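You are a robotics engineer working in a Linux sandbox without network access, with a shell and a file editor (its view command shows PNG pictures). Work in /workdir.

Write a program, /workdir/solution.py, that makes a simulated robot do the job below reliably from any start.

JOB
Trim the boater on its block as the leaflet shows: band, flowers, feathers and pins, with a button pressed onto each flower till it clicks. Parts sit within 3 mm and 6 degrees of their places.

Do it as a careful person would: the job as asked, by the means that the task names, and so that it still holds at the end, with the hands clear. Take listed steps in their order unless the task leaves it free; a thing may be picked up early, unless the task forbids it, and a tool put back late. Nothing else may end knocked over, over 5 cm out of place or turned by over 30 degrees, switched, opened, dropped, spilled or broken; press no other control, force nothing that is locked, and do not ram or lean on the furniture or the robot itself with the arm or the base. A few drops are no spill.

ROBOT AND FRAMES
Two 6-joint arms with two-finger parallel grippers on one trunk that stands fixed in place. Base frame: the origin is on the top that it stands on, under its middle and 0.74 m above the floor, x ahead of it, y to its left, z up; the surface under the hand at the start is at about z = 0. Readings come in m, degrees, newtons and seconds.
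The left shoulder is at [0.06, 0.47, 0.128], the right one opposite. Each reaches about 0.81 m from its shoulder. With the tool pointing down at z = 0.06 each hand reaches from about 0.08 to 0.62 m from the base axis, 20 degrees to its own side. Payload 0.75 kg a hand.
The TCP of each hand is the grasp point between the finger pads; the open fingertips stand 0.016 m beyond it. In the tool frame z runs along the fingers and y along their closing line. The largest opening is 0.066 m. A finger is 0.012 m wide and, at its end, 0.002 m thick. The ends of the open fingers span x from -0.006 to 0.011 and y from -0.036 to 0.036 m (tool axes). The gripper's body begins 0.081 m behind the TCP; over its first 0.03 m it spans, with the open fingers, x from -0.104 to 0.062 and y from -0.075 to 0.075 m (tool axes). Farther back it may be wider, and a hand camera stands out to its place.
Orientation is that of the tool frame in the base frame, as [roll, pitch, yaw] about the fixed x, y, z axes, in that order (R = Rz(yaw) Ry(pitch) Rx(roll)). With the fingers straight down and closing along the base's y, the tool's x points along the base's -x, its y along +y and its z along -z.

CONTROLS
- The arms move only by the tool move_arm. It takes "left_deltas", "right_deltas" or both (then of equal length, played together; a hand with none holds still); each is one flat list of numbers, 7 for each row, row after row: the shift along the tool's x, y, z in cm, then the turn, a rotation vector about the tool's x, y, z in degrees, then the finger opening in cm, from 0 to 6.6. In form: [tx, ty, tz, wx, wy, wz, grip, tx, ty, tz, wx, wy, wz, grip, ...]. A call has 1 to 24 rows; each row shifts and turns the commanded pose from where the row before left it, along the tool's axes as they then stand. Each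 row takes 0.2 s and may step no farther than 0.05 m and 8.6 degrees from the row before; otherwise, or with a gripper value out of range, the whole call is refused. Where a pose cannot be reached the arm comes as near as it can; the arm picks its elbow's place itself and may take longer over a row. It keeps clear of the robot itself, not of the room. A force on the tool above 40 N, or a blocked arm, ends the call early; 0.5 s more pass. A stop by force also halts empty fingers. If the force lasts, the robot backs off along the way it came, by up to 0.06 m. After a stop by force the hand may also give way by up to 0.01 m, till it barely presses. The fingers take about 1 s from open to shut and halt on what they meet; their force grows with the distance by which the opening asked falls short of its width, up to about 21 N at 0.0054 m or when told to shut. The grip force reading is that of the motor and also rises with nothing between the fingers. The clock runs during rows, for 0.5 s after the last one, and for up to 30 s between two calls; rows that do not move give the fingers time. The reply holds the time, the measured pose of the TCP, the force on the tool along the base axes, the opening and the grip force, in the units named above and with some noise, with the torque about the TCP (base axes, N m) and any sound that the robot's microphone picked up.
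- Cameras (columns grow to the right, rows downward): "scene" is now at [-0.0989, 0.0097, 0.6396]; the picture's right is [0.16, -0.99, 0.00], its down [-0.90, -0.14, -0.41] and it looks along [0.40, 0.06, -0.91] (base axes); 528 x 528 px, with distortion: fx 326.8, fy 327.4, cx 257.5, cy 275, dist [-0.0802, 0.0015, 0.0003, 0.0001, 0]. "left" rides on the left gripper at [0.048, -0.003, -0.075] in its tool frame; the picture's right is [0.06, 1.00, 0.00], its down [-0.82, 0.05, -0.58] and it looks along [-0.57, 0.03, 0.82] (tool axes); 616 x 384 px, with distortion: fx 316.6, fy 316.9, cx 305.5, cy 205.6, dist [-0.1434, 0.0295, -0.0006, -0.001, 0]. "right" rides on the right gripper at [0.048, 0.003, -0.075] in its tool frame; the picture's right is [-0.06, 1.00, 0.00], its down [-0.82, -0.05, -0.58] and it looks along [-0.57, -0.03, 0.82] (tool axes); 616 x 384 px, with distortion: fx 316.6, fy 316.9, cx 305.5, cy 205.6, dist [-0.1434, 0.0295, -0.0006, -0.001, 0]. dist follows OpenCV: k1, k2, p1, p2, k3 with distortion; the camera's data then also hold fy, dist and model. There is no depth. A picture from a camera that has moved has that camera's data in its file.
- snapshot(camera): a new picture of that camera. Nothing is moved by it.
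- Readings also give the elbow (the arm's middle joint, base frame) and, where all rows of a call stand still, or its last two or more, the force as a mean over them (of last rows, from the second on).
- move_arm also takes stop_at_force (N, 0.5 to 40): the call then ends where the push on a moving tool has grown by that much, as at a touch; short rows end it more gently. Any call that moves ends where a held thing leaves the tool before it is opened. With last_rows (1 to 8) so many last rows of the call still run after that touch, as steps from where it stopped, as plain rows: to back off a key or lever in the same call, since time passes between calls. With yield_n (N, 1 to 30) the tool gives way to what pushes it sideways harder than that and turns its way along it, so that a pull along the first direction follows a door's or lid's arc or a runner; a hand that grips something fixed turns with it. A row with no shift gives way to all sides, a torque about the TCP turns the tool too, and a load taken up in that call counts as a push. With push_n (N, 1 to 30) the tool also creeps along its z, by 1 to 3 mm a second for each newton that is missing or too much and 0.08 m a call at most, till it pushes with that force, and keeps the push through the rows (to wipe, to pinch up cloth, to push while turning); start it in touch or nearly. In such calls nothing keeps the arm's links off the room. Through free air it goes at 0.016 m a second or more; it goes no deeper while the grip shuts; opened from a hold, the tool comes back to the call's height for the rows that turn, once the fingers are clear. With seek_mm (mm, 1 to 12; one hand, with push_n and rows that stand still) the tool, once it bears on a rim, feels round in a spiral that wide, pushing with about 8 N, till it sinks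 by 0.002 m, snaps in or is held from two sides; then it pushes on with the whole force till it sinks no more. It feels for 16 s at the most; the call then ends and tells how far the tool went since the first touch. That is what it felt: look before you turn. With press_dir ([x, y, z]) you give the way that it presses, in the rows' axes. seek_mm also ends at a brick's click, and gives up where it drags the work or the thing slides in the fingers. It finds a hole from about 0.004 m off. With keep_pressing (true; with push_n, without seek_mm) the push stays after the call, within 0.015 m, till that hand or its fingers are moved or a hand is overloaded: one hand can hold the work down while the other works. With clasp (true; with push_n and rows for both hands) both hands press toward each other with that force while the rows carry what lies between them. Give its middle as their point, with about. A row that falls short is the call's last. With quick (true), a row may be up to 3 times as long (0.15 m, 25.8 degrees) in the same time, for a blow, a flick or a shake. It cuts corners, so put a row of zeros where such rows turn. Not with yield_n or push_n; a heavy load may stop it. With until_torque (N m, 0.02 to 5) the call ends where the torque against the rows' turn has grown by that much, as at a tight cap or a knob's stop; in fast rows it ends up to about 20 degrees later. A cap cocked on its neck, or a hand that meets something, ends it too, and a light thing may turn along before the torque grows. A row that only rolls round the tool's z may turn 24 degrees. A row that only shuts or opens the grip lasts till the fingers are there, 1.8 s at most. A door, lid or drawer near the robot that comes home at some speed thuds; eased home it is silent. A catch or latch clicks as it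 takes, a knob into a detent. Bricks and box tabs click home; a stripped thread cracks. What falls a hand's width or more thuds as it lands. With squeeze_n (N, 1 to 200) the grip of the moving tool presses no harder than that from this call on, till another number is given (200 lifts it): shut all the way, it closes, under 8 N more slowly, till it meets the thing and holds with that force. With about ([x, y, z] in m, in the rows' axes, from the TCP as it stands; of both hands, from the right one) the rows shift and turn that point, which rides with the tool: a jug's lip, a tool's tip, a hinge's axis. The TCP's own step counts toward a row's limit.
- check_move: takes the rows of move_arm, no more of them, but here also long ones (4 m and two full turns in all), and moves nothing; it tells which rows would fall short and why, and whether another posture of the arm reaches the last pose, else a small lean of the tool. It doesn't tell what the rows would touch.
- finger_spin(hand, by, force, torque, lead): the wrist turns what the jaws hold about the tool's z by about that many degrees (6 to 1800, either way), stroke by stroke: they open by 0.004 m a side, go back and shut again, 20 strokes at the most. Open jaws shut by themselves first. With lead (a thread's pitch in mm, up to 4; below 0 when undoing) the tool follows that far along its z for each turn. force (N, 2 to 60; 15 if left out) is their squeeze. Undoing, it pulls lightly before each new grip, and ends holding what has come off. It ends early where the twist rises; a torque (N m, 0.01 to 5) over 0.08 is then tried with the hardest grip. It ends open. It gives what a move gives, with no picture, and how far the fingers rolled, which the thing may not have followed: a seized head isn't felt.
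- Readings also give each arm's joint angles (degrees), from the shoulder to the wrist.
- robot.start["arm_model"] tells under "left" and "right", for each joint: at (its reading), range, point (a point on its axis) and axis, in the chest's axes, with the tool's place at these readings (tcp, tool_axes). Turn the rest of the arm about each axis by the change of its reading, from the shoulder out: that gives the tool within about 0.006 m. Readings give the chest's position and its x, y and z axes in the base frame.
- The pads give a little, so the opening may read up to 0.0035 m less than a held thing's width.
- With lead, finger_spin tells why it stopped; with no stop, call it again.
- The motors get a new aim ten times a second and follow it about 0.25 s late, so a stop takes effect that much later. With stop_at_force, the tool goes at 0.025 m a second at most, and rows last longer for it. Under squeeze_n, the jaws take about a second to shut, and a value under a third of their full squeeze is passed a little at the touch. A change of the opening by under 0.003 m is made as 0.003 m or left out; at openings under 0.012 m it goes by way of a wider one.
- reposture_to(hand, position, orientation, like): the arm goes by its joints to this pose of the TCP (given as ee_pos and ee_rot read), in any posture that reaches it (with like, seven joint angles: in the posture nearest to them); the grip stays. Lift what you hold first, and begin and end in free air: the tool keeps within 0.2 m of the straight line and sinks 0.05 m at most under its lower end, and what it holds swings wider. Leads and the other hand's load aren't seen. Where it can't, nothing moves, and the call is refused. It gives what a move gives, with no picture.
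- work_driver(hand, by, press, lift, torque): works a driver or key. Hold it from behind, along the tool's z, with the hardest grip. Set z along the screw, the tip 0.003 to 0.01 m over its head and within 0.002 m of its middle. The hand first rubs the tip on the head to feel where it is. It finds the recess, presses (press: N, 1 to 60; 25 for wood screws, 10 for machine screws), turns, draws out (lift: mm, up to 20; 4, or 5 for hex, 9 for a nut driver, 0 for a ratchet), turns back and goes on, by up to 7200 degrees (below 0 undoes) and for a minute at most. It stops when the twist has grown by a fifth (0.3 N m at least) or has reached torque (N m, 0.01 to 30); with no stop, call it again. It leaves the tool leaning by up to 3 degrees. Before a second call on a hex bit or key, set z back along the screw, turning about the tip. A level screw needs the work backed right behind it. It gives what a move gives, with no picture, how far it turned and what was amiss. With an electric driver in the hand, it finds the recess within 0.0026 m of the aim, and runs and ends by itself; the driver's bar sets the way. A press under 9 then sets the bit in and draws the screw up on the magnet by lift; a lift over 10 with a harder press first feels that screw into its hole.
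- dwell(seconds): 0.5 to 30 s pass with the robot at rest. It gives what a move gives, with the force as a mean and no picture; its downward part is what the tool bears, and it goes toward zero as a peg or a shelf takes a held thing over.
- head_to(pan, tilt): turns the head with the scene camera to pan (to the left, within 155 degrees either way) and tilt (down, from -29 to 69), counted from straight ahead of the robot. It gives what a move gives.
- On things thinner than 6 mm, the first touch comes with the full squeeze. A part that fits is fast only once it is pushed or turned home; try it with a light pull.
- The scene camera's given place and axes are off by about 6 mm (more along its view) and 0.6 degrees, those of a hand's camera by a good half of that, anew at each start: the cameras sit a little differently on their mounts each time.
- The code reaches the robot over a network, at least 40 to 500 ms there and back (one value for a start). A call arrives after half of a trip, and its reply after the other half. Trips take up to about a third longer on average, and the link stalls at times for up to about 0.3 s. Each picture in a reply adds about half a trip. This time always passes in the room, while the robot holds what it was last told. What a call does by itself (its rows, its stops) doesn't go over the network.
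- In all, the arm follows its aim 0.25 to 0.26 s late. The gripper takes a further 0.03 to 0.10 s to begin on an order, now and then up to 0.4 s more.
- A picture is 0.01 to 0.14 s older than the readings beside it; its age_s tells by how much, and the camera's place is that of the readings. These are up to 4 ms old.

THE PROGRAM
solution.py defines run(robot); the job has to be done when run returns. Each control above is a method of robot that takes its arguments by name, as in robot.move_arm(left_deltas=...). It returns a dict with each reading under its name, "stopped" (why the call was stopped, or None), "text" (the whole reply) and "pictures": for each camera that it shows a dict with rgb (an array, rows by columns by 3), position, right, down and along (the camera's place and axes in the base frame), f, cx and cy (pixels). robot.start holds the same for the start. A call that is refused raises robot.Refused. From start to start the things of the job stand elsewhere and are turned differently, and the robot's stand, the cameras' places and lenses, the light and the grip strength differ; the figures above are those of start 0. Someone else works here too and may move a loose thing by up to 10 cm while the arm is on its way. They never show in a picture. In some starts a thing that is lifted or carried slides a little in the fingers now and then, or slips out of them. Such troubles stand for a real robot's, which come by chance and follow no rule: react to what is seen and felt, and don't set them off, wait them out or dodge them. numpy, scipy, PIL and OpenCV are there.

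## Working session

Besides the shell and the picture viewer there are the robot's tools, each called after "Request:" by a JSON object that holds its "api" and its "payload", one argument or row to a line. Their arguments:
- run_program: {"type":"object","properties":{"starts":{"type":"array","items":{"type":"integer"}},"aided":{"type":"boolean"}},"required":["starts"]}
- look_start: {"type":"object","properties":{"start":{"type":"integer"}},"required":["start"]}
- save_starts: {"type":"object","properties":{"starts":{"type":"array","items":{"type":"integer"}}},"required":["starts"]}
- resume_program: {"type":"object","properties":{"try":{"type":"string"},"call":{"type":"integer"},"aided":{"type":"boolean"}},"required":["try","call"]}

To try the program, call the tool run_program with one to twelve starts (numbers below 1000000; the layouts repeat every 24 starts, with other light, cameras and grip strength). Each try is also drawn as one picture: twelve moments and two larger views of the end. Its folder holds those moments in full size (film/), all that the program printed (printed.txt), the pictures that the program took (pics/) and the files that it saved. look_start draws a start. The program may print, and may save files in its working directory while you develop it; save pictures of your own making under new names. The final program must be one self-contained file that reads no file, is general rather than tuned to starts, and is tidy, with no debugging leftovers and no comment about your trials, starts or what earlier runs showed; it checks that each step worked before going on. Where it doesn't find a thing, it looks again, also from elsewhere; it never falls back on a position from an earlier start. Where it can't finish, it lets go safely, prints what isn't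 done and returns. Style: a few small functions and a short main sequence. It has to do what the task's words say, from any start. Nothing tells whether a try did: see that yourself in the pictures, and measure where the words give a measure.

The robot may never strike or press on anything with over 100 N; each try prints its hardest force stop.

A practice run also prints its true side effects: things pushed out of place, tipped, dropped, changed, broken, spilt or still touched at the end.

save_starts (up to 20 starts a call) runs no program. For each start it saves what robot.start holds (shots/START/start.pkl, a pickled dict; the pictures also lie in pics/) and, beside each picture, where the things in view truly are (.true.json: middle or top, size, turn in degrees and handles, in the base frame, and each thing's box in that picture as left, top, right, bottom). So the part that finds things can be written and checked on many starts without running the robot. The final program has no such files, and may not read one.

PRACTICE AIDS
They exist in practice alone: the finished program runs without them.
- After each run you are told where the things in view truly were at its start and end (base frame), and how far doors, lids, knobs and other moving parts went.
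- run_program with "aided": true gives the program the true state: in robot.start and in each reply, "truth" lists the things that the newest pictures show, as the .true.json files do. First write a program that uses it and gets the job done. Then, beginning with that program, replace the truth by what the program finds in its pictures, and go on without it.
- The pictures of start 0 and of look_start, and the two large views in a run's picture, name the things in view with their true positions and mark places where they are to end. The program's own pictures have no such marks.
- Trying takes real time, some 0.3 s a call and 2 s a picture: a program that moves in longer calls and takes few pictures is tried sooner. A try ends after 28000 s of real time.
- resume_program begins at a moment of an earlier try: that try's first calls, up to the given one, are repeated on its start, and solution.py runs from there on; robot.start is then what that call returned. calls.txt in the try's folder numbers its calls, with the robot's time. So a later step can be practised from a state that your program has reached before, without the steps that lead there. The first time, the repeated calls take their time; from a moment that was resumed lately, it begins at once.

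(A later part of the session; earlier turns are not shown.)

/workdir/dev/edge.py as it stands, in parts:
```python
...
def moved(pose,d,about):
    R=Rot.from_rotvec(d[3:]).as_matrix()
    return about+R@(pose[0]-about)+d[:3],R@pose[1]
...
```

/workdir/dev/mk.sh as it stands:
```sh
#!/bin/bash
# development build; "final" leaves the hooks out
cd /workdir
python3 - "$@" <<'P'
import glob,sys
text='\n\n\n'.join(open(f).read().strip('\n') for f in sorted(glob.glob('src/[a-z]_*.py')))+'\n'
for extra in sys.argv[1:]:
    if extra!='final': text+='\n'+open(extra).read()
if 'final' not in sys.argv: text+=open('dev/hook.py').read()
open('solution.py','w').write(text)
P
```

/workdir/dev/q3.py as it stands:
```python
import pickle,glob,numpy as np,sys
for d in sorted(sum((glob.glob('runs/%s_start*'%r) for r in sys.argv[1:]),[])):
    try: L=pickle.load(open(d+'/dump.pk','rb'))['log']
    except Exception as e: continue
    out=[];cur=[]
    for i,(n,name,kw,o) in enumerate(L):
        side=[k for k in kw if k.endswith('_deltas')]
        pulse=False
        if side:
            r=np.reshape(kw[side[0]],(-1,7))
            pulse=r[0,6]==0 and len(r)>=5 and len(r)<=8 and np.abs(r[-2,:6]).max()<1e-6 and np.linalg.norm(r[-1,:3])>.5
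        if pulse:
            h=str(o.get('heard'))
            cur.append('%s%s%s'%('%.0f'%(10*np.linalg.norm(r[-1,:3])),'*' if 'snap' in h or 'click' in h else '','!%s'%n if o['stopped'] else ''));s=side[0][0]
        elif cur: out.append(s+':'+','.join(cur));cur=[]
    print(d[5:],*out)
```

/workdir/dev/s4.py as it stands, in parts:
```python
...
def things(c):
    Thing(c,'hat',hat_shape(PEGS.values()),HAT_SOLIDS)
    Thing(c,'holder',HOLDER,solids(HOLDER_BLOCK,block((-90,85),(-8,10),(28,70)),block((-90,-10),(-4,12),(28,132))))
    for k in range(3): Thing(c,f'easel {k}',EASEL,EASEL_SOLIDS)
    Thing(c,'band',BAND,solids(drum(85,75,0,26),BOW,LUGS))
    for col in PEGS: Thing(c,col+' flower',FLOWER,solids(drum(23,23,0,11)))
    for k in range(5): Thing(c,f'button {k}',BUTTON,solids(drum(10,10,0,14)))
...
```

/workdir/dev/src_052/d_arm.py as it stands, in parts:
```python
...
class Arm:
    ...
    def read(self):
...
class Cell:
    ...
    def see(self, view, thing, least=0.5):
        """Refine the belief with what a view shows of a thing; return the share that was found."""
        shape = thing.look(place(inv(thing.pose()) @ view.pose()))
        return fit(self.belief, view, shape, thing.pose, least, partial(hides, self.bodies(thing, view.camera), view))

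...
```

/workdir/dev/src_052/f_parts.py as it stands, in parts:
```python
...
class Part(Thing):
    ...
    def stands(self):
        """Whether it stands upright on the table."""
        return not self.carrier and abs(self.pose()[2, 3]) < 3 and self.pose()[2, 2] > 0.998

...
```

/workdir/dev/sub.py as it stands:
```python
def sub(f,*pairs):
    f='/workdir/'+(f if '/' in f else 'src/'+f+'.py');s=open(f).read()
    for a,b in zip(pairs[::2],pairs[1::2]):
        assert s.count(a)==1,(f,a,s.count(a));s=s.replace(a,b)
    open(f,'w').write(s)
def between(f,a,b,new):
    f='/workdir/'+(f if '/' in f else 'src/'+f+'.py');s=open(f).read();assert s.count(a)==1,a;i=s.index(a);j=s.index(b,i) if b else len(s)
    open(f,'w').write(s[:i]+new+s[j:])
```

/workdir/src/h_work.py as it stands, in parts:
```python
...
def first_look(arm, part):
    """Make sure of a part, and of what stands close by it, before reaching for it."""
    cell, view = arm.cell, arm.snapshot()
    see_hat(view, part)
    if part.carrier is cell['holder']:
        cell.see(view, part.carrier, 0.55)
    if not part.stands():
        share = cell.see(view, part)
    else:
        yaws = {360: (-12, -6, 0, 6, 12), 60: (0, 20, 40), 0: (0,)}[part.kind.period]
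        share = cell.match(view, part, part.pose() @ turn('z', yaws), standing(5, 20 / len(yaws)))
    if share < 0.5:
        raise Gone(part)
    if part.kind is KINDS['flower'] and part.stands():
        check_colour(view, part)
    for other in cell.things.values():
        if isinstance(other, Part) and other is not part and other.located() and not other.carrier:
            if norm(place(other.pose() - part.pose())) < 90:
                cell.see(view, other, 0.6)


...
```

```bash
cd /workdir && for r in 032_start126 040_start222 033_start200; do echo $r; grep -E "green feather" runs/$r/log.txt | grep -E "PRINT|first|glance|GRIP" | sed -E 's/ 0\.[0-4][0-9]\(0\.0\)/ ./g; s/ +/ /g; s/\[ /[/g' | cut -c1-150 | head -12; done; grep -h "PRINT" runs/0{33,37,40,42,52}_start*/log.txt | grep -v -E "trimmed|calls|hat yaw" | sed -E 's/^\[[0-9]+\] PRINT //; s/(red|yellow|pink|blue|green|purple|first|second|left|right) //g; s/stopped in row.*/force/' | sort | uniq -c | sort -nr | head -30
```

```text
032_start126
[615] GRIP green feather left 7 12.2
[619] PRINT the green feather is not where it was; trying again
[623] GRIP green feather left 7 12.7
[627] PRINT the green feather is not where it was; trying again
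[631] GRIP green feather left 5 14.9
[635] first l . . . . . . 1.00(0.9) 0.79(2.1) green feather [425.7 387.1 29.8] yaw -103.1 tilt 0.2 TRUE [423. 389. 70.] -104.0 0
[635] GRIP green feather left 7 11.7
[639] PRINT the green feather is not where it was; trying again
[643] GRIP green feather left 7 14.6
[647] PRINT the green feather is not where it was; trying again
[651] GRIP green feather left 6 15.2
[655] first l . . . . . . 0.90(1.2) 0.67(3.0) green feather [425.4 386.9 29.4] yaw -104.3 tilt 0.2 TRUE [423. 389. 70.] -104.0 0
040_start222
[919] GRIP green feather left 7 12.2
[923] first l . . . . . . 1.00(0.8) 0.75(0.9) green feather [410.1 389. 29.1] yaw -104.6 tilt 0.5 TRUE [424. 390. 70.] -104.0 0
[923] GRIP green feather left 7 11.7
[925] glance l . . . . . . 0.70(0.5) green feather [410. 388.9 29.1] yaw -104.6 tilt 0.5 TRUE [424. 390. 70.] -104.0 0
[935] PRINT SPILT green feather; trying again
[949] GRIP green feather left 39 13.8
[952] first l . . . . . . 0.67(0.8) green feather [194.7 139.5 5.3] yaw 55.6 tilt 89.4 TRUE [174. 160. 5.] 56.0 88
[952] GRIP green feather left 40 13.6
[954] glance l . . . . . . 0.72(0.8) green feather [194.8 139.2 5.7] yaw 55.7 tilt 89.6 TRUE [174. 160. 5.] 56.0 88
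[988] GRIP green feather right 17 5.5
[993] first r 0.92(1.1) 0.88(0.5) . . . 1.00(0.3) 0.78(0.7) green feather [125.1 18.1 4.2] yaw -179.8 tilt 88.1 TRUE [138. -25. 5.] -180.0 88
[993] GRIP green feather right 17 4.0
033_start200
[216] GRIP green feather left 3 11.0
[218] first l 0.85(3.1) . 0.85(1.0) 0.97(0.3) 0.63(1.5) green feather [448.9 475.3 28. ] yaw -95.4 tilt 2.6 TRUE [435. 479. 70.] -91.0 0
[218] GRIP green feather left 5 15.0
[223] PRINT spill green feather the green feather is not where it was
     24 the flower is not where it was; trying again
     22 the flower's button is not where it was; trying again
     16 SPILT flower; trying again
     13 there is no way to take the flower's button; trying again
     12 the arm was stopped: force
     11 there is no way to take the pin; trying again
     11 the pin is not where it was; trying again
      8 the flower's button is not to be seen; trying again
      7 the arm was stopped: a pose was out of reach; trying again
      6 there is no way to take the flower; trying again
      6 SPILT flower's button; trying again
      5 the band is not where it was; trying again
      5 FAILED flower's button
      4 ine 1771, in g
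      4 SPILT pin; trying again
      3 the fingers missed the pin; trying again
      3 the feather is not where it was; trying again
      3 spill flower the fingers missed the flower
      3 SPILT band; trying again
      3 FAILED pin
      2 spill flower's button the fingers missed the flower's button
      2 SPILT feather; trying again
      2 FAILED feather
      1 unseen flower
      1 the flower has slipped; trying again
      1 the fingers missed the flower; trying again
      1 the fingers missed the feather; trying again
      1 spill pin the arm did not get there
      1 spill flower's button the flower's button is not where it was
      1 spill flower the flower is not where it was
```

```bash
cd /workdir && python3 - <<'E'
exec(open('dev/sub.py').read())
sub('h_work','''    """Make sure of a part, and of what stands close by it, before reaching for it."""''',
'''    """Make sure of a part, and of what stands close by it, before reaching for it. In the holder it
    may be hidden by its neighbour, which then shows that nothing has moved."""''',
'''        cell.see(view, part.carrier, 0.55)
    if not part.stands():
        share = cell.see(view, part)
''','''        cell.see(view, part.carrier, 0.55)
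        row = [t for t in cell.things.values() if t.carrier is part.carrier and t.kind is part.kind]
        share = max(cell.see(view, t) for t in row[::-1])
    elif not part.stands():
        share = cell.see(view, part)
''')
E
dev/mk.sh && python3 -c "import solution"
```

```text
(no output)
```

Request:
{"api": "run_program", "payload": {
  "starts": [320,321,322,323,324,325,326,327,342,366]
}}

```text
start 320: the program ran to its end; ended at 1475 s after 742 calls; force stops 0; side effects: none; picture: runs/053_start320/film.png
truly, at the start (base frame, m): navy hat band middle [0.234, 0.303, 0.013], turned -178.0 degrees; green feather middle [0.435, 0.479, 0.07], turned -91.0 degrees; pearl hat pin middle [0.432, 0.379, 0.038], turned -91.0 degrees; purple feather middle [0.434, 0.429, 0.07], turned -91.0 degrees; pearl hat pin middle [0.431, 0.329, 0.038], turned -91.0 degrees; red felt flower middle [0.151, 0.044, 0.006], turned -128.0 degrees; yellow felt flower middle [0.116, -0.21, 0.006], turned 134.0 degrees; pink felt flower middle [0.194, -0.261, 0.006], turned 4.0 degrees; blue felt flower middle [0.107, -0.095, 0.006], turned -87.0 degrees; gilt press button middle [0.466, -0.246, 0.007], turned -162.0 degrees; gilt press button middle [0.245, -0.133, 0.007], turned -64.0 degrees; gilt press button middle [0.375, -0.089, 0.007], turned -58.0 degrees; gilt press button middle [0.293, -0.145, 0.007], turned 130.0 degrees; plain boater middle [0.342, 0.07, 0.055], turned -90.0 degrees; feather holder middle [0.432, 0.404, 0.014], turned -91.0 degrees; leaflet middle [0.576, 0.36, 0.133], turned 90.0 degrees
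truly, at the end (base frame, m): navy hat band middle [0.344, 0.065, 0.038], turned -90.0 degrees; green feather middle [0.325, -0.023, 0.093], turned 1.0 degrees; pearl hat pin middle [0.362, 0.164, 0.061], turned -56.0 degrees; purple feather middle [0.362, -0.024, 0.093], turned 1.0 degrees; pearl hat pin middle [0.325, 0.165, 0.061], turned -25.0 degrees; red felt flower middle [0.282, 0.159, 0.031], turned -30.0 degrees; yellow felt flower middle [0.247, 0.105, 0.031], turned -150.0 degrees; pink felt flower middle [0.247, 0.037, 0.031], turned -30.0 degrees; blue felt flower middle [0.281, -0.018, 0.031], turned -90.0 degrees; gilt press button middle [0.246, 0.037, 0.044], turned 165.0 degrees; gilt press button middle [0.283, 0.159, 0.044], turned -40.0 degrees; gilt press button middle [0.281, -0.018, 0.044], turned 36.0 degrees; gilt press button middle [0.247, 0.105, 0.044], turned 99.0 degrees; short brim piece middle [0.34, -0.5, 0.012], turned 90.0 degrees; long brim piece middle [0.34, -0.42, 0.012], turned 0.0 degrees; long brim piece middle [0.34, -0.58, 0.012], turned 0.0 degrees
[742] The boater is trimmed.
[742] calls 742 pictures 161 time 1474.8 cpu 175 MB 492

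start 321: the program ran to its end; ended at 1653 s after 840 calls; force stops 0; side effects: none; picture: runs/053_start321/film.png
truly, at the start (base frame, m): navy hat band middle [0.197, 0.276, 0.013], turned 138.0 degrees; green feather middle [0.375, 0.366, 0.07], turned -69.0 degrees; pearl hat pin middle [0.41, 0.272, 0.038], turned -69.0 degrees; purple feather middle [0.393, 0.319, 0.07], turned -69.0 degrees; pearl hat pin middle [0.428, 0.226, 0.038], turned -69.0 degrees; red felt flower middle [0.214, -0.352, 0.006], turned 145.0 degrees; yellow felt flower middle [0.386, -0.288, 0.006], turned -163.0 degrees; pink felt flower middle [0.299, -0.239, 0.006], turned 135.0 degrees; blue felt flower middle [0.248, -0.15, 0.006], turned -70.0 degrees; gilt press button middle [0.422, -0.349, 0.007], turned 7.0 degrees; gilt press button middle [0.1, -0.175, 0.007], turned -59.0 degrees; gilt press button middle [0.129, -0.335, 0.007], turned 10.0 degrees; gilt press button middle [0.285, -0.354, 0.007], turned 25.0 degrees; plain boater middle [0.342, -0.03, 0.055], turned -90.0 degrees; leaflet middle [0.584, -0.181, 0.133], turned -90.0 degrees; short brim piece middle [0.34, -0.44, 0.012], turned 90.0 degrees
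truly, at the end (base frame, m): navy hat band middle [0.343, -0.035, 0.038], turned -92.0 degrees; green feather middle [0.321, -0.124, 0.093], turned -2.0 degrees; pearl hat pin middle [0.365, 0.063, 0.061], turned -59.0 degrees; purple feather middle [0.359, -0.125, 0.093], turned -2.0 degrees; pearl hat pin middle [0.327, 0.065, 0.061], turned -2.0 degrees; red felt flower middle [0.284, 0.06, 0.031], turned 92.0 degrees; yellow felt flower middle [0.247, 0.007, 0.031], turned 89.0 degrees; pink felt flower middle [0.245, -0.061, 0.031], turned 149.0 degrees; blue felt flower middle [0.279, -0.117, 0.031], turned -91.0 degrees; gilt press button middle [0.279, -0.117, 0.044], turned 97.0 degrees; gilt press button middle [0.246, -0.062, 0.044], turned -60.0 degrees; gilt press button middle [0.247, 0.007, 0.044], turned 98.0 degrees; gilt press button middle [0.284, 0.06, 0.044], turned -157.0 degrees; long brim piece middle [0.34, -0.52, 0.012], turned 0.0 degrees; short brim piece middle [0.34, -0.44, 0.012], turned 90.0 degrees; short brim piece middle [0.34, -0.6, 0.012], turned 90.0 degrees
[840] The boater is trimmed.
[840] calls 840 pictures 196 time 1652.9 cpu 207 MB 626

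start 322: the program ran to its end; ended at 1444 s after 733 calls; force stops 0; side effects: none; picture: runs/053_start322/film.png
truly, at the start (base frame, m): navy hat band middle [0.308, 0.282, 0.013], turned 93.0 degrees; green feather middle [0.432, 0.385, 0.07], turned -90.0 degrees; pearl hat pin middle [0.43, 0.285, 0.038], turned -90.0 degrees; purple feather middle [0.432, 0.335, 0.07], turned -90.0 degrees; pearl hat pin middle [0.43, 0.235, 0.038], turned -90.0 degrees; red felt flower middle [0.167, -0.116, 0.006], turned 0.0 degrees; yellow felt flower middle [0.199, -0.275, 0.006], turned -161.0 degrees; pink felt flower middle [0.431, -0.189, 0.006], turned 13.0 degrees; blue felt flower middle [0.404, -0.279, 0.006], turned -47.0 degrees; gilt press button middle [0.248, -0.213, 0.007], turned 77.0 degrees; gilt press button middle [0.41, -0.126, 0.007], turned -71.0 degrees; gilt press button middle [0.296, -0.25, 0.007], turned 126.0 degrees; gilt press button middle [0.066, -0.047, 0.007], turned -31.0 degrees; plain boater middle [0.342, 0.02, 0.055], turned -90.0 degrees; feather holder middle [0.43, 0.31, 0.014], turned -90.0 degrees; leaflet middle [0.597, -0.131, 0.133], turned -89.0 degrees
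truly, at the end (base frame, m): navy hat band middle [0.343, 0.017, 0.038], turned -90.0 degrees; green feather middle [0.324, -0.072, 0.093], turned 2.0 degrees; pearl hat pin middle [0.362, 0.115, 0.061], turned -121.0 degrees; purple feather middle [0.361, -0.069, 0.093], turned 0.0 degrees; pearl hat pin middle [0.324, 0.115, 0.061], turned -92.0 degrees; red felt flower middle [0.281, 0.109, 0.031], turned 30.0 degrees; yellow felt flower middle [0.247, 0.054, 0.031], turned -91.0 degrees; pink felt flower middle [0.247, -0.014, 0.031], turned 90.0 degrees; blue felt flower middle [0.282, -0.069, 0.031], turned 31.0 degrees; gilt press button middle [0.282, -0.069, 0.045], turned 136.0 degrees; gilt press button middle [0.281, 0.109, 0.044], turned -40.0 degrees; gilt press button middle [0.246, 0.054, 0.044], turned -143.0 degrees; gilt press button middle [0.247, -0.014, 0.044], turned 149.0 degrees; long brim piece middle [0.34, -0.47, 0.012], turned 0.0 degrees; short brim piece middle [0.34, -0.55, 0.012], turned 90.0 degrees; short brim piece middle [0.34, -0.39, 0.012], turned 90.0 degrees
[733] The boater is trimmed.
[733] calls 733 pictures 156 time 1444.1 cpu 172 MB 673

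start 323: the program ran to its end; ended at 1401 s after 784 calls; force stops 0; side effects: none; picture: runs/053_start323/film.png
truly, at the start (base frame, m): navy hat band middle [0.102, 0.274, 0.013], turned -138.0 degrees; green feather middle [0.377, 0.338, 0.07], turned -89.0 degrees; pearl hat pin middle [0.377, 0.238, 0.038], turned -89.0 degrees; purple feather middle [0.378, 0.288, 0.07], turned -89.0 degrees; pearl hat pin middle [0.377, 0.188, 0.038], turned -89.0 degrees; red felt flower middle [0.145, -0.322, 0.006], turned 37.0 degrees; yellow felt flower middle [0.195, -0.182, 0.006], turned -157.0 degrees; pink felt flower middle [0.327, -0.263, 0.006], turned -76.0 degrees; blue felt flower middle [0.344, -0.346, 0.006], turned 23.0 degrees; gilt press button middle [0.318, -0.169, 0.007], turned 140.0 degrees; gilt press button middle [0.413, -0.305, 0.007], turned -137.0 degrees; gilt press button middle [0.408, -0.252, 0.007], turned 12.0 degrees; gilt press button middle [0.406, -0.421, 0.007], turned -116.0 degrees; plain boater middle [0.292, -0.03, 0.055], turned -90.0 degrees; leaflet middle [0.548, -0.206, 0.133], turned -91.0 degrees; feather holder middle [0.376, 0.263, 0.014], turned -89.0 degrees
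truly, at the end (base frame, m): navy hat band middle [0.293, -0.036, 0.038], turned -89.0 degrees; green feather middle [0.276, -0.124, 0.093], turned 0.0 degrees; pearl hat pin middle [0.31, 0.064, 0.061], turned -120.0 degrees; purple feather middle [0.314, -0.123, 0.093], turned -1.0 degrees; pearl hat pin middle [0.272, 0.064, 0.061], turned 124.0 degrees; red felt flower middle [0.231, 0.058, 0.031], turned 90.0 degrees; yellow felt flower middle [0.197, 0.003, 0.031], turned -148.0 degrees; pink felt flower middle [0.196, -0.066, 0.031], turned 31.0 degrees; blue felt flower middle [0.233, -0.119, 0.031], turned 91.0 degrees; gilt press button middle [0.233, -0.12, 0.044], turned -160.0 degrees; gilt press button middle [0.196, 0.003, 0.044], turned -107.0 degrees; gilt press button middle [0.231, 0.058, 0.044], turned 72.0 degrees; gilt press button middle [0.197, -0.066, 0.044], turned -22.0 degrees; long brim piece middle [0.29, -0.52, 0.012], turned 0.0 degrees; short brim piece middle [0.29, -0.44, 0.012], turned 90.0 degrees; short brim piece middle [0.29, -0.6, 0.012], turned 90.0 degrees
[106] the red flower is not where it was; trying again
[784] The boater is trimmed.
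[784] calls 784 pictures 174 time 1401.4 cpu 204 MB 665

start 324: the program ran to its end; ended at 1261 s after 716 calls; force stops 0; side effects: none; picture: runs/053_start324/film.png
truly, at the start (base frame, m): navy hat band middle [0.197, 0.283, 0.013], turned -104.0 degrees; green feather middle [0.413, 0.322, 0.07], turned -90.0 degrees; pearl hat pin middle [0.412, 0.222, 0.038], turned -90.0 degrees; purple feather middle [0.413, 0.272, 0.07], turned -90.0 degrees; pearl hat pin middle [0.412, 0.172, 0.038], turned -90.0 degrees; red felt flower middle [0.412, -0.287, 0.006], turned -137.0 degrees; yellow felt flower middle [0.244, -0.305, 0.006], turned 81.0 degrees; pink felt flower middle [0.147, -0.174, 0.006], turned -128.0 degrees; blue felt flower middle [0.155, -0.04, 0.006], turned -116.0 degrees; gilt press button middle [0.18, -0.109, 0.007], turned 19.0 degrees; gilt press button middle [0.536, -0.446, 0.007], turned -4.0 degrees; gilt press button middle [0.187, -0.426, 0.007], turned -79.0 degrees; gilt press button middle [0.342, -0.207, 0.007], turned 164.0 degrees; plain boater middle [0.342, -0.03, 0.055], turned -90.0 degrees; leaflet middle [0.595, -0.188, 0.133], turned -93.0 degrees; feather holder middle [0.412, 0.247, 0.014], turned -90.0 degrees
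truly, at the end (base frame, m): navy hat band middle [0.342, -0.035, 0.038], turned -89.0 degrees; green feather middle [0.324, -0.123, 0.093], turned 1.0 degrees; pearl hat pin middle [0.36, 0.064, 0.061], turned -119.0 degrees; purple feather middle [0.362, -0.123, 0.093], turned 0.0 degrees; pearl hat pin middle [0.322, 0.063, 0.061], turned -117.0 degrees; red felt flower middle [0.282, 0.058, 0.031], turned -30.0 degrees; yellow felt flower middle [0.247, 0.004, 0.031], turned 150.0 degrees; pink felt flower middle [0.247, -0.064, 0.031], turned -90.0 degrees; blue felt flower middle [0.282, -0.119, 0.031], turned -149.0 degrees; gilt press button middle [0.247, 0.004, 0.044], turned 45.0 degrees; gilt press button middle [0.282, -0.118, 0.044], turned 23.0 degrees; gilt press button middle [0.247, -0.064, 0.044], turned 71.0 degrees; gilt press button middle [0.282, 0.059, 0.044], turned -17.0 degrees; long brim piece middle [0.34, -0.52, 0.012], turned 0.0 degrees; short brim piece middle [0.34, -0.44, 0.012], turned 90.0 degrees; short brim piece middle [0.34, -0.6, 0.012], turned 90.0 degrees
[113] the fingers missed the yellow flower; trying again
[716] The boater is trimmed.
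[716] calls 716 pictures 158 time 1261.2 cpu 177 MB 246

start 325: the program ran to its end; ended at 1387 s after 707 calls; force stops 0; side effects: none; picture: runs/053_start325/film.png
truly, at the start (base frame, m): navy hat band middle [0.127, 0.245, 0.013], turned -68.0 degrees; green feather middle [0.356, 0.308, 0.07], turned -86.0 degrees; pearl hat pin middle [0.362, 0.208, 0.038], turned -86.0 degrees; purple feather middle [0.36, 0.258, 0.07], turned -86.0 degrees; pearl hat pin middle [0.366, 0.158, 0.038], turned -86.0 degrees; red felt flower middle [0.124, -0.158, 0.006], turned -173.0 degrees; yellow felt flower middle [0.234, -0.344, 0.006], turned -90.0 degrees; pink felt flower middle [0.188, -0.242, 0.006], turned 76.0 degrees; blue felt flower middle [0.052, -0.208, 0.006], turned 177.0 degrees; gilt press button middle [0.448, -0.001, 0.007], turned 110.0 degrees; gilt press button middle [0.392, -0.255, 0.007], turned -157.0 degrees; gilt press button middle [0.143, -0.36, 0.007], turned -22.0 degrees; gilt press button middle [0.296, -0.373, 0.007], turned -1.0 degrees; plain boater middle [0.292, -0.03, 0.055], turned -90.0 degrees; feather holder middle [0.36, 0.233, 0.014], turned -86.0 degrees; leaflet middle [0.526, 0.26, 0.133], turned 90.0 degrees
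truly, at the end (base frame, m): navy hat band middle [0.292, -0.036, 0.038], turned -90.0 degrees; green feather middle [0.274, -0.125, 0.093], turned -1.0 degrees; pearl hat pin middle [0.31, 0.062, 0.061], turned -93.0 degrees; purple feather middle [0.312, -0.124, 0.093], turned -1.0 degrees; pearl hat pin middle [0.272, 0.062, 0.061], turned -63.0 degrees; red felt flower middle [0.231, 0.057, 0.031], turned 151.0 degrees; yellow felt flower middle [0.195, 0.003, 0.031], turned 31.0 degrees; pink felt flower middle [0.196, -0.066, 0.031], turned 150.0 degrees; blue felt flower middle [0.232, -0.12, 0.031], turned -149.0 degrees; gilt press button middle [0.196, 0.003, 0.044], turned 110.0 degrees; gilt press button middle [0.231, 0.057, 0.044], turned -66.0 degrees; gilt press button middle [0.196, -0.066, 0.044], turned 153.0 degrees; gilt press button middle [0.232, -0.12, 0.044], turned 96.0 degrees; long brim piece middle [0.29, -0.52, 0.012], turned 0.0 degrees; short brim piece middle [0.29, -0.44, 0.012], turned 90.0 degrees; short brim piece middle [0.29, -0.6, 0.012], turned 90.0 degrees
[100] the red flower is not where it was; trying again
[707] The boater is trimmed.
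[707] calls 707 pictures 155 time 1387.0 cpu 180 MB 695

start 326: the program ran to its end; ended at 1326 s after 772 calls; force stops 0; side effects: none; picture: runs/053_start326/film.png
truly, at the start (base frame, m): navy hat band middle [0.206, 0.282, 0.013], turned -21.0 degrees; green feather middle [0.38, 0.431, 0.07], turned -72.0 degrees; pearl hat pin middle [0.409, 0.335, 0.038], turned -72.0 degrees; purple feather middle [0.395, 0.383, 0.07], turned -72.0 degrees; pearl hat pin middle [0.425, 0.288, 0.038], turned -72.0 degrees; red felt flower middle [0.156, -0.123, 0.006], turned 66.0 degrees; yellow felt flower middle [0.196, -0.299, 0.006], turned 30.0 degrees; pink felt flower middle [0.309, -0.203, 0.006], turned 117.0 degrees; blue felt flower middle [0.307, -0.313, 0.006], turned 110.0 degrees; gilt press button middle [0.393, -0.152, 0.007], turned 35.0 degrees; gilt press button middle [0.384, -0.25, 0.007], turned 62.0 degrees; gilt press button middle [0.226, -0.196, 0.007], turned -20.0 degrees; gilt press button middle [0.401, -0.205, 0.007], turned -169.0 degrees; plain boater middle [0.342, 0.02, 0.055], turned -90.0 degrees; leaflet middle [0.59, -0.183, 0.133], turned -91.0 degrees; short brim piece middle [0.34, -0.39, 0.012], turned 90.0 degrees
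truly, at the end (base frame, m): navy hat band middle [0.342, 0.015, 0.038], turned -90.0 degrees; green feather middle [0.323, -0.074, 0.093], turned 6.0 degrees; pearl hat pin middle [0.361, 0.113, 0.061], turned -93.0 degrees; purple feather middle [0.364, -0.07, 0.093], turned -1.0 degrees; pearl hat pin middle [0.323, 0.114, 0.061], turned -32.0 degrees; red felt flower middle [0.28, 0.108, 0.031], turned 91.0 degrees; yellow felt flower middle [0.247, 0.052, 0.031], turned -29.0 degrees; pink felt flower middle [0.248, -0.016, 0.031], turned -149.0 degrees; blue felt flower middle [0.284, -0.07, 0.031], turned -149.0 degrees; gilt press button middle [0.281, 0.107, 0.044], turned 98.0 degrees; gilt press button middle [0.283, -0.07, 0.044], turned 125.0 degrees; gilt press button middle [0.246, 0.052, 0.044], turned 72.0 degrees; gilt press button middle [0.247, -0.016, 0.044], turned 132.0 degrees; long brim piece middle [0.34, -0.47, 0.012], turned 0.0 degrees; short brim piece middle [0.34, -0.55, 0.012], turned 90.0 degrees; short brim piece middle [0.34, -0.39, 0.012], turned 90.0 degrees
[631] the fingers missed the green feather; trying again
[772] The boater is trimmed.
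[772] calls 772 pictures 165 time 1325.6 cpu 174 MB 657

start 327: the program ran to its end; ended at 1459 s after 772 calls; force stops 0; side effects: none; picture: runs/053_start327/film.png
truly, at the start (base frame, m): navy hat band middle [0.138, 0.273, 0.013], turned -167.0 degrees; green feather middle [0.424, 0.365, 0.07], turned -89.0 degrees; pearl hat pin middle [0.424, 0.265, 0.038], turned -89.0 degrees; purple feather middle [0.425, 0.315, 0.07], turned -89.0 degrees; pearl hat pin middle [0.425, 0.215, 0.038], turned -89.0 degrees; red felt flower middle [0.346, -0.28, 0.006], turned -20.0 degrees; yellow felt flower middle [0.386, -0.155, 0.006], turned -178.0 degrees; pink felt flower middle [0.189, 0.12, 0.006], turned 53.0 degrees; blue felt flower middle [0.09, -0.089, 0.006], turned 14.0 degrees; gilt press button middle [0.327, -0.188, 0.007], turned -102.0 degrees; gilt press button middle [0.181, -0.073, 0.007], turned -16.0 degrees; gilt press button middle [0.278, -0.284, 0.007], turned 3.0 degrees; gilt press button middle [0.421, -0.27, 0.007], turned 8.0 degrees; plain boater middle [0.342, 0.02, 0.055], turned -90.0 degrees; feather holder middle [0.424, 0.29, 0.014], turned -89.0 degrees; leaflet middle [0.593, -0.191, 0.133], turned -92.0 degrees
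truly, at the end (base frame, m): navy hat band middle [0.342, 0.016, 0.038], turned -89.0 degrees; green feather middle [0.325, -0.073, 0.093], turned 0.0 degrees; pearl hat pin middle [0.36, 0.115, 0.061], turned -123.0 degrees; purple feather middle [0.364, -0.068, 0.093], turned 0.0 degrees; pearl hat pin middle [0.322, 0.115, 0.061], turned -89.0 degrees; red felt flower middle [0.281, 0.108, 0.031], turned -29.0 degrees; yellow felt flower middle [0.246, 0.053, 0.031], turned -90.0 degrees; pink felt flower middle [0.246, -0.015, 0.031], turned -30.0 degrees; blue felt flower middle [0.282, -0.07, 0.031], turned -90.0 degrees; gilt press button middle [0.246, 0.053, 0.044], turned -9.0 degrees; gilt press button middle [0.281, 0.108, 0.044], turned 45.0 degrees; gilt press button middle [0.246, -0.015, 0.044], turned -58.0 degrees; gilt press button middle [0.282, -0.07, 0.044], turned 98.0 degrees; long brim piece middle [0.34, -0.47, 0.012], turned 0.0 degrees; short brim piece middle [0.34, -0.55, 0.012], turned 90.0 degrees; short brim piece middle [0.34, -0.39, 0.012], turned 90.0 degrees
[111] the red flower is not where it was; trying again
[772] The boater is trimmed.
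[772] calls 772 pictures 164 time 1458.8 cpu 179 MB 486

start 342: the program ran to its end; ended at 1526 s after 793 calls; force stops 0; side effects: none; picture: runs/053_start342/film.png
truly, at the start (base frame, m): navy hat band middle [0.154, 0.247, 0.013], turned -105.0 degrees; green feather middle [0.423, 0.39, 0.07], turned -104.0 degrees; pearl hat pin middle [0.398, 0.293, 0.038], turned -104.0 degrees; purple feather middle [0.412, 0.341, 0.07], turned -104.0 degrees; pearl hat pin middle [0.386, 0.244, 0.038], turned -104.0 degrees; red felt flower middle [0.191, -0.293, 0.006], turned 3.0 degrees; yellow felt flower middle [0.349, -0.273, 0.006], turned -50.0 degrees; pink felt flower middle [0.178, 0.005, 0.006], turned -106.0 degrees; blue felt flower middle [0.414, -0.166, 0.006], turned -84.0 degrees; gilt press button middle [0.153, -0.139, 0.007], turned -160.0 degrees; gilt press button middle [0.453, -0.389, 0.007], turned -32.0 degrees; gilt press button middle [0.279, -0.21, 0.007], turned -179.0 degrees; gilt press button middle [0.365, -0.373, 0.007], turned 104.0 degrees; plain boater middle [0.342, -0.03, 0.055], turned -90.0 degrees; leaflet middle [0.586, -0.219, 0.133], turned -90.0 degrees; short brim piece middle [0.34, -0.44, 0.012], turned 90.0 degrees
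truly, at the end (base frame, m): navy hat band middle [0.343, -0.036, 0.038], turned -90.0 degrees; green feather middle [0.325, -0.12, 0.093], turned -6.0 degrees; pearl hat pin middle [0.361, 0.063, 0.061], turned -120.0 degrees; purple feather middle [0.362, -0.124, 0.093], turned -1.0 degrees; pearl hat pin middle [0.323, 0.062, 0.061], turned 150.0 degrees; red felt flower middle [0.281, 0.058, 0.031], turned 90.0 degrees; yellow felt flower middle [0.246, 0.004, 0.031], turned -30.0 degrees; pink felt flower middle [0.246, -0.065, 0.031], turned 149.0 degrees; blue felt flower middle [0.282, -0.119, 0.031], turned -150.0 degrees; gilt press button middle [0.247, -0.065, 0.044], turned 140.0 degrees; gilt press button middle [0.282, 0.058, 0.044], turned 58.0 degrees; gilt press button middle [0.282, -0.119, 0.044], turned -118.0 degrees; gilt press button middle [0.247, 0.004, 0.044], turned -134.0 degrees; long brim piece middle [0.34, -0.52, 0.012], turned 0.0 degrees; short brim piece middle [0.34, -0.44, 0.012], turned 90.0 degrees; short brim piece middle [0.34, -0.6, 0.012], turned 90.0 degrees
[172] the yellow flower is not where it was; trying again
[793] The boater is trimmed.
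[793] calls 793 pictures 175 time 1525.6 cpu 189 MB 583

start 366: the program ran to its end; ended at 1465 s after 782 calls; force stops 0; side effects: none; picture: runs/053_start366/film.png
truly, at the start (base frame, m): navy hat band middle [0.154, 0.247, 0.013], turned -105.0 degrees; green feather middle [0.423, 0.39, 0.07], turned -104.0 degrees; pearl hat pin middle [0.398, 0.293, 0.038], turned -104.0 degrees; purple feather middle [0.412, 0.341, 0.07], turned -104.0 degrees; pearl hat pin middle [0.386, 0.244, 0.038], turned -104.0 degrees; red felt flower middle [0.191, -0.293, 0.006], turned 3.0 degrees; yellow felt flower middle [0.349, -0.273, 0.006], turned -50.0 degrees; pink felt flower middle [0.178, 0.005, 0.006], turned -106.0 degrees; blue felt flower middle [0.414, -0.166, 0.006], turned -84.0 degrees; gilt press button middle [0.153, -0.139, 0.007], turned -160.0 degrees; gilt press button middle [0.453, -0.389, 0.007], turned -32.0 degrees; gilt press button middle [0.279, -0.21, 0.007], turned -179.0 degrees; gilt press button middle [0.365, -0.373, 0.007], turned 104.0 degrees; plain boater middle [0.342, -0.03, 0.055], turned -90.0 degrees; leaflet middle [0.586, -0.219, 0.133], turned -90.0 degrees; short brim piece middle [0.34, -0.44, 0.012], turned 90.0 degrees
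truly, at the end (base frame, m): navy hat band middle [0.341, -0.035, 0.038], turned -92.0 degrees; green feather middle [0.32, -0.123, 0.093], turned -3.0 degrees; pearl hat pin middle [0.363, 0.064, 0.061], turned -90.0 degrees; purple feather middle [0.356, -0.123, 0.093], turned -4.0 degrees; pearl hat pin middle [0.325, 0.065, 0.061], turned -62.0 degrees; red felt flower middle [0.284, 0.06, 0.031], turned -93.0 degrees; yellow felt flower middle [0.247, 0.007, 0.031], turned -32.0 degrees; pink felt flower middle [0.245, -0.061, 0.031], turned -33.0 degrees; blue felt flower middle [0.278, -0.118, 0.031], turned 29.0 degrees; gilt press button middle [0.278, -0.117, 0.044], turned -132.0 degrees; gilt press button middle [0.245, -0.062, 0.044], turned 57.0 degrees; gilt press button middle [0.284, 0.06, 0.044], turned -148.0 degrees; gilt press button middle [0.247, 0.007, 0.044], turned -168.0 degrees; long brim piece middle [0.34, -0.52, 0.012], turned 0.0 degrees; short brim piece middle [0.34, -0.44, 0.012], turned 90.0 degrees; short brim piece middle [0.34, -0.6, 0.012], turned 90.0 degrees
[276] the blue flower does not go home; trying again
[782] The boater is trimmed.
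[782] calls 782 pictures 175 time 1465.2 cpu 200 MB 605
```

```bash
cd /workdir && cp -r src dev/src_053 && python3 dev/q3.py 053; f(){ echo "== $1"; grep -E "$2 feather" runs/053_start$1/log.txt | grep -E "rest|straight|PRINT|inspected|hold" | tail -${3:-12} | sed -E 's/ 0\.[0-4][0-9]\(0\.0\)/ ./g; s/ +/ /g; s/\[ /[/g; s/(rest|hold [lr]) .* ([01]\.[0-9]+\([0-9.]+\)) (green|purple) feather/\1 \2/' | cut -c1-150; }; f 326 green 10; f 342 green 10; f 327 purple 10; f 322 purple 8; f 326 purple 6
```

```text
053_start320 l:22* l:24* r:35* r:32*
053_start321 l:29,36* r:33* r:27* r:25*
053_start322 l:25,32* r:37* l:34* r:28,35*
053_start323 r:37,47 r:32* r:26* r:24*
053_start324 l:28* l:31* r:27* r:25*
053_start325 r:36* l:30* r:25* r:23*
053_start326 l:25* r:37* r:31* r:29*
053_start327 l:25* r:37* r:31* r:28*
053_start342 l:29* r:33* r:27* r:25*
053_start366 l:29* r:33* r:28* r:25*
== 326
[616] hold l 0.90(0.3) [251.2 -58.8 167.7] yaw -89.9 tilt 0.5 | in hand [1.1 0.1 1. 0.1 -0.4 -0.1] w3.1
[631] PRINT the fingers missed the green feather; trying again
[635] hold l 0.63(0.3) [249.6 -59.1 165.4] yaw -90.2 tilt 0.8 | in hand [1.2 -1.2 0. -0.9 2.3 1.3] w3.1
[656] hold r 0.73(2.0) [313.6 -77.6 107.4] yaw 0.1 tilt 0.9 | in hand [0.1 0.2 2.9 1.4 0.8 -0.8] w6.2
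[661] hold r 0.70(1.8) [315.1 -73.4 82.3] yaw 1.2 tilt 1.1 | in hand [0.1 0.2 2.9 1.8 0.9 -1.3] w6.2
[665] hold r 0.64(1.7) [316.3 -73.4 76.8] yaw 0.9 tilt 0.6 | in hand [0.1 0.1 2.8 1.8 1. -1.6] w6.2
[669] hold r 0.62(1.9) [315.1 -74.3 59.1] yaw 1.2 tilt 0.6 | in hand [0.2 0. 2.9 1.7 0.6 -1.2] w6.2
[673] rest 0.79(1.0) [314.8 -74.5 50.7] yaw 3.8 tilt 1.3 off [-0.8 -0.4 0.2 1.2 0.5 2.6]
[735] rest 0.83(1.7) [315.9 -74.8 50.4] yaw 2.6 tilt 0.3 off [-0.3 0.6 -0.4 0.4 -0.1 1.5]
[735] inspected green feather True
== 342
[661] rest 0.55(2.8) [325.8 -116. 50.3] yaw -3.0 tilt 0.3 off [-0.3 -1.5 0.1 -0.2 0. -4. ]
[661] straightened green feather False
[675] rest 0.68(1.7) [326.5 -114.8 50.9] yaw 0.4 tilt 7.7 off [-0.2 -1. 0.6 0.6 7.5 0.9]
[675] straightened green feather False
[690] rest 0.83(1.5) [327.1 -114.5 50.2] yaw -0.9 tilt 5.0 off [-0. -0.8 -0.1 -4.4 -2.4 -0.2]
[690] straightened green feather False
[705] rest 0.86(1.1) [327.6 -114.4 50.7] yaw -1.3 tilt 4.7 off [0.1 -0.3 0.2 -4.4 1.3 -0.7]
[705] straightened green feather True
[772] rest 0.80(1.5) [325.3 -114.4 51.2] yaw 1.7 tilt 3.3 off [-0.6 0.8 0.9 -3.2 -0.4 1.1]
[772] inspected green feather True
== 327
[700] rest 0.93(1.0) [357.4 -75.6 50.2] yaw -3.4 tilt 3.3 off [-0.3 0.8 0.2 0.6 2.8 -2.4]
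[700] inspected purple feather False
[715] rest 0.93(1.8) [357.9 -77.5 50.5] yaw 0.1 tilt 4.5 off [-1.2 -0.4 0.2 -4.1 1.3 0.1]
[715] straightened purple feather False
[734] rest 0.90(1.8) [357.5 -77.5 50.8] yaw -1.3 tilt 4.6 off [-1.2 -0.1 0. -4.2 1.1 -2.1]
[734] straightened purple feather False
[750] rest 0.96(1.4) [357.4 -77.5 50.3] yaw 3.2 tilt 4.6 off [-0.4 0.2 -0.5 -4.4 -0.5 2.9]
[750] straightened purple feather False
[768] rest 0.95(2.5) [358.3 -75.1 51.3] yaw 0.6 tilt 4.2 off [-0. 1. 0.3 -3.8 0.2 -0.1]
[768] straightened purple feather True
== 322
[678] hold r 0.78(2.5) [351.7 -68.6 58.9] yaw 2.3 tilt 1.4 | in hand [0. -0.6 2.5 -0. 1.1 3.8] w6.4
[682] rest 0.87(0.5) [351.8 -69.3 50.9] yaw 1.7 tilt 0.8 off [-0.4 0. -0. -0.4 0.3 1.2]
[695] rest 0.89(0.9) [351.8 -69.6 50.5] yaw -3.5 tilt 3.3 off [-0.7 0.4 -0.1 0.8 2.9 -3.2]
[695] inspected purple feather False
[711] rest 0.90(2.4) [350.9 -68.8 51.7] yaw -0.5 tilt 5.2 off [-0.3 0.9 0.8 -4.3 2.2 0.4]
[711] straightened purple feather False
[729] rest 0.87(0.6) [351.4 -69.5 51.1] yaw 0.2 tilt 3.0 off [-0. 0.1 0.1 -2.7 -0.3 0.8]
[729] straightened purple feather True
== 326
[737] rest 0.92(1.0) [353.6 -74.2 50.3] yaw -1.8 tilt 2.9 off [-0.1 0.4 -0.3 0.7 2.7 -2.5]
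[737] inspected purple feather False
[753] rest 0.82(0.9) [353.2 -74.2 50.4] yaw -5.6 tilt 1.3 off [0.1 0.4 -0. 0.2 1. -5.6]
[753] straightened purple feather False
[768] rest 0.91(1.9) [352.4 -74.9 52. ] yaw -0.7 tilt 4.1 off [-0. -0.2 1.2 -4. -0.1 -0.5]
[768] straightened purple feather True
```

```bash
cd /workdir && cat src/c_shapes.py | sed -n 1,148p
```

```text
# ---------------------------------------------------------------- shapes

def oval(a, b, z, x=0.0, y=0.0):
    t = np.linspace(0, 2 * np.pi, int(10 * np.sqrt(max(a, b))) + 4, endpoint=False)
    return np.c_[x + a * np.cos(t), y + b * np.sin(t), np.full(len(t), z)]


def drum(a, b, bottom, top):
    return np.vstack([oval(a, b, bottom), oval(a, b, top)])


def lathe(*profile, x=0.0, y=0.0):
    """A round piece from pairs of radius and height."""
    return np.vstack([oval(r, r, z, x, y) for r, z in profile])


def block(x, y, z, pitch=1e3):
    """A grid of points that fills the box with these ranges."""
    axes = [np.linspace(a, b, int(abs(b - a) / pitch) + 2) for a, b in (x, y, z)]
    return np.unique(np.stack(np.meshgrid(*axes), -1).reshape(-1, 3), axis=0)


def petals(at, radius, turned, *heights):
    angles = np.radians(np.arange(0, 360, 60) + turned)
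    return [oval(0.85 * at, 0.85 * at, heights[0])] + [
        lathe(*((radius, z) for z in heights), x=at * np.cos(a), y=at * np.sin(a)) for a in angles]


def vane(*stations):
    """A stretch of a feather, from pairs of half width and height; it curves toward y."""
    return np.array([(x, 1.5 + (z - 25) / 47 + ((z - 25) / 42) ** 2 + y, z)
                     for w, z in stations for x in (w, -w) for y in (1.05, -1.05)])


def squashed(shape, direction, ratio):
    S = np.eye(3) + (ratio - 1) * np.outer(direction, direction)
    return [layer._replace(pieces=[piece @ S for piece in layer.pieces]) for layer in shape]


class Solid:
    """A convex obstacle, the hull of some points."""

    def __init__(self, points):
        faces = np.unique(ConvexHull(points).equations[:, :3].round(1), axis=0)
        normals = np.vstack([faces, np.delete(block((-1, 1), (-1, 1), (-1, 1), 2), 13, 0)])
        self.points, self.normals = points, normals / norm(normals, axis=1, keepdims=True)
        self.offsets = (points @ self.normals.T).max(0)
        self.middle = (points.min(0) + points.max(0)) / 2
        self.radius = norm(points - self.middle, axis=1).max()

    def distance(self, points):
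        return (points @ self.normals.T - self.offsets).max(-1)


def solids(*clouds):
    return [Solid(cloud) for cloud in clouds]


BRIGHT, DARK = (1 / 3,) * 3, (-1 / 3,) * 3
GILT, NAVY = ((0, 0, -1), (0.7, 0, -0.7)), np.array([DARK, (-0.3, -0.5, 0.8)])

# The hat's frame lies on the table, x away from the robot. Each flower's colour names its peg.
BRIM_TOP, PEG_TOP, CROWN_TOP = 25.0, 44.3, 88.0
PEGS = {'red': (-60.6, 88.3), 'yellow': (-95.7, 34.2), 'pink': (-95.7, -34.2), 'blue': (-60.6, -88.3)}
CROWN = np.vstack([oval(70, 80, BRIM_TOP), oval(68, 78, 82), oval(65, 75, CROWN_TOP)])
HAT_SOLIDS = solids(drum(127, 137, 21, BRIM_TOP - 1), drum(115, 125, 0, 21), CROWN,
                    *(lathe((3, BRIM_TOP), (3, PEG_TOP), x=x, y=y) for x, y in PEGS.values()))

# The band's x points at its bow. Pins and feathers have their origin where they rest on a rim.
BAND_TOP = 26.0
BOW_TUBES, PLAIN_TUBES = ([(x, y, BAND_TOP) for y in (19, -19)] for x in (94.5, -94.5))
BOW, LUGS = block((82, 108), (-33, 33), (0, BAND_TOP)), block((-101, -82), (-25, 25), (0, BAND_TOP))
WALL, KNOT = np.vstack([oval(83, 73, z)[::3] for z in (3, 13, 23)]), block((90, 104), (-28, 28), (8, 22), 10)
BAND = [Layer(DARK, [oval(3.85, 3.85, z, x, y) for x, y, z in BOW_TUBES + PLAIN_TUBES]),
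        Layer(ANY, [oval(5.6, 5.6, z, x, y) for x, y, z in BOW_TUBES + PLAIN_TUBES]),
        Layer(ANY, [lathe((5.6, 0.2), (5.6, z - 1), x=x, y=y) for x, y, z in PLAIN_TUBES]),
        Layer(HIDES, [BOW]),
        Layer(-NAVY, [oval(81.5, 71.45, BAND_TOP + 0.1), oval(81.5, 71.45, 0.7)], hole=True, round=True),
        Layer(NAVY, [drum(84.45, 74.2, 0.7, BAND_TOP + 0.1)], round=True)]
FLOWER_TOP, BUTTON_TOP = 11.0, 14.0
FLOWER = [Layer(DARK, [oval(3.1, 3.1, FLOWER_TOP)]), Layer(ANY, petals(10.2, 5.6, 0, FLOWER_TOP)),
          Layer(ANY, petals(13.7, 8, 30, 8.1)), Layer(ANY, petals(14.8, 8.6, 0, 4, 0))]
FLOWER_BACK = [Layer(DARK, [oval(3.1, 3.1, 0)]), FLOWER[3], FLOWER[2]]
FLOWER_FACE = lathe((8, 11), (12, 11), (16, 8), (20, 4))
BUTTON = [Layer(GILT, [lathe((8.3, 0), (8.7, 4), (8.85, 8), (8, 11), (5, 13.4), (1, BUTTON_TOP))], round=True)]
BUTTON_BACK = [Layer(DARK, [oval(3.2, 3.2, 0)], round=True), Layer(ANY, [oval(8.3, 8.3, 0)], round=True), *BUTTON]
SHAFT_LENGTH = 21.0
SHAFT = lathe((1, -SHAFT_LENGTH), (2, -18), (2, 0))
PEARL = lathe(*((7.4 * np.cos(t), 33.2 + 8.4 * np.sin(t)) for t in np.linspace(-1.4, 1.4, 11)))
PIN = [Layer(ANY, [PEARL]), Layer(GILT, [lathe((2.9, 0), (2.9, 28)), lathe((4.9, 0), (4.9, 2.6))]),
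       Layer(ANY, [SHAFT])]
FERRULE = lathe((5.1, 0), (5.1, 19.8), (2.5, 24.2))
VANE = [vane((0.4, 25), (4.7, 31), (8.2, 37), (11.5, 49), (12.3, 62)),
        vane((12.3, 62), (10.4, 78), (5.8, 93), (1, 103))]
PLUMES = {colour: [Layer(DARK, [FERRULE]), Layer((tint, DARK), VANE), Layer(ANY, [SHAFT])]
          for colour, tint in (('green', (-0.5, 1, -0.5)), ('purple', (0.5, -1, 0.5)))}

# The holder's x points from its feathers to its pins.
HOLDER_TOP = 28.0
HOLES = {'green feather': -75, 'purple feather': -25, 'first pin': 25, 'second pin': 75}
HOLDER_BLOCK = block((-100, 100), (-25, 25), (0, HOLDER_TOP))
HOLDER = [Layer(((1.5, -1, -0.5), np.divide(BRIGHT, 2)), [HOLDER_BLOCK])]

# A leaflet stands on an easel, whose frame lies at the board's foot; the board leans toward x.
EASEL_WIDTH, EASEL_DEPTH = 420.0, 193.0
BOARD = apply(turn('y', 30), block((-2, 2), (-210, 210), (0, 306)))
FOOT = block((0, EASEL_DEPTH), (-210, 210), (0, 3))
RIBS = [np.array([[x, y + dy, z] for x, z in ((0, 0), (185, 0), (110, 190)) for dy in (-4, 4)]) for y in (-127, 127)]
EASEL = [Layer(ANY, [BOARD, FOOT])]
EASEL_SOLIDS = solids(np.vstack([BOARD, apply(turn('y', 30), block((24, 24), (-210, 210), (14, 250)))]), FOOT, *RIBS)


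def hat_shape(bare_pegs):
    pegs = [lathe((2.4, BRIM_TOP), (2.4, PEG_TOP - 2.4), (1.7, PEG_TOP - 0.7), (0.3, PEG_TOP), x=x, y=y)
            for x, y in bare_pegs]
    return [Layer(HIDES, [CROWN]), Layer(GILT, pegs), Layer((1, 0, 0), [oval(125.1, 135, BRIM_TOP)], round=True)]


# The gripper in the tool's frame. A finger's y counts outward from its pad.
PADS = shift(3, 0, 10)
FINGER_TIP = np.array([[13.9, 16.7, -16], [8.14, 0.13, 16.4], [-1.85, -0.12, 15.3], [-13.4, 3.1, -16]])
FINGER_ROOT = np.array([FINGER_TIP[0], FINGER_TIP[3], [14, 0, -16], [18, 24, -30], [18, 48, -30],
                        [25, 48, -60], [25, 0, -60], [-24, 3, -45], [-24, 48, -45]])
FINGER_SLICES = [block((np.interp(z, (-80, -16, 16), (-25, -13.5, -2.5)), np.interp(z, (-80, -16, 16), (25, 14, 8.5))),
                       (0, np.interp(z, (-80, -30, -16, 16), (26, 24, 17, 2))), (z, z), 14)
                 for z in (16, 8, 0, -8, -16, -28, -42, -58, -74)]
FINGER = np.vstack(FINGER_SLICES)
HOUSING = [block((-32, 32), (-75, 75), (-111, -81), 26), block((-104, -32), (-38, 38), (-140, -96), 26),
           block((35, 64), (-22, 22), (-110, -66), 23), block((-35, 35), (-35, 35), (-230, -140), 46)]
FINGER_SOLIDS, HAND_SOLIDS = solids(np.vstack(FINGER_SLICES[:5]), np.vstack(FINGER_SLICES[4:])), solids(*HOUSING)
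FOREARM_SOLIDS = solids(block((-40, 340), (-40, 40), (-40, 40)))
UPPER_ARM_SOLIDS = solids(block((-100, 0), (-40, 40), (-300, 40)))
STAND_SOLIDS = solids(drum(48, 48, 0, 30), block((-28, 28), (-28, 28), (0, 700)), block((-130, 0), (-30, 30), (500, 700)), *(
    piece + [60, y, 0] for y in (470, -470) for piece in (drum(103, 103, 0, 125), drum(55, 55, 0, 190))))


def finger_frames(width):
    return [np.diag([1.0, sign, 1, 1]) @ shift(0, width / 2) for sign in (1, -1)]


def both_fingers(points, width):
    return [apply(T, points) for T in finger_frames(width)]


def finger_shape(width):
    return [Layer(HIDES, both_fingers(FINGER_ROOT, width)), Layer(DARK, both_fingers(FINGER_TIP, width))]
```

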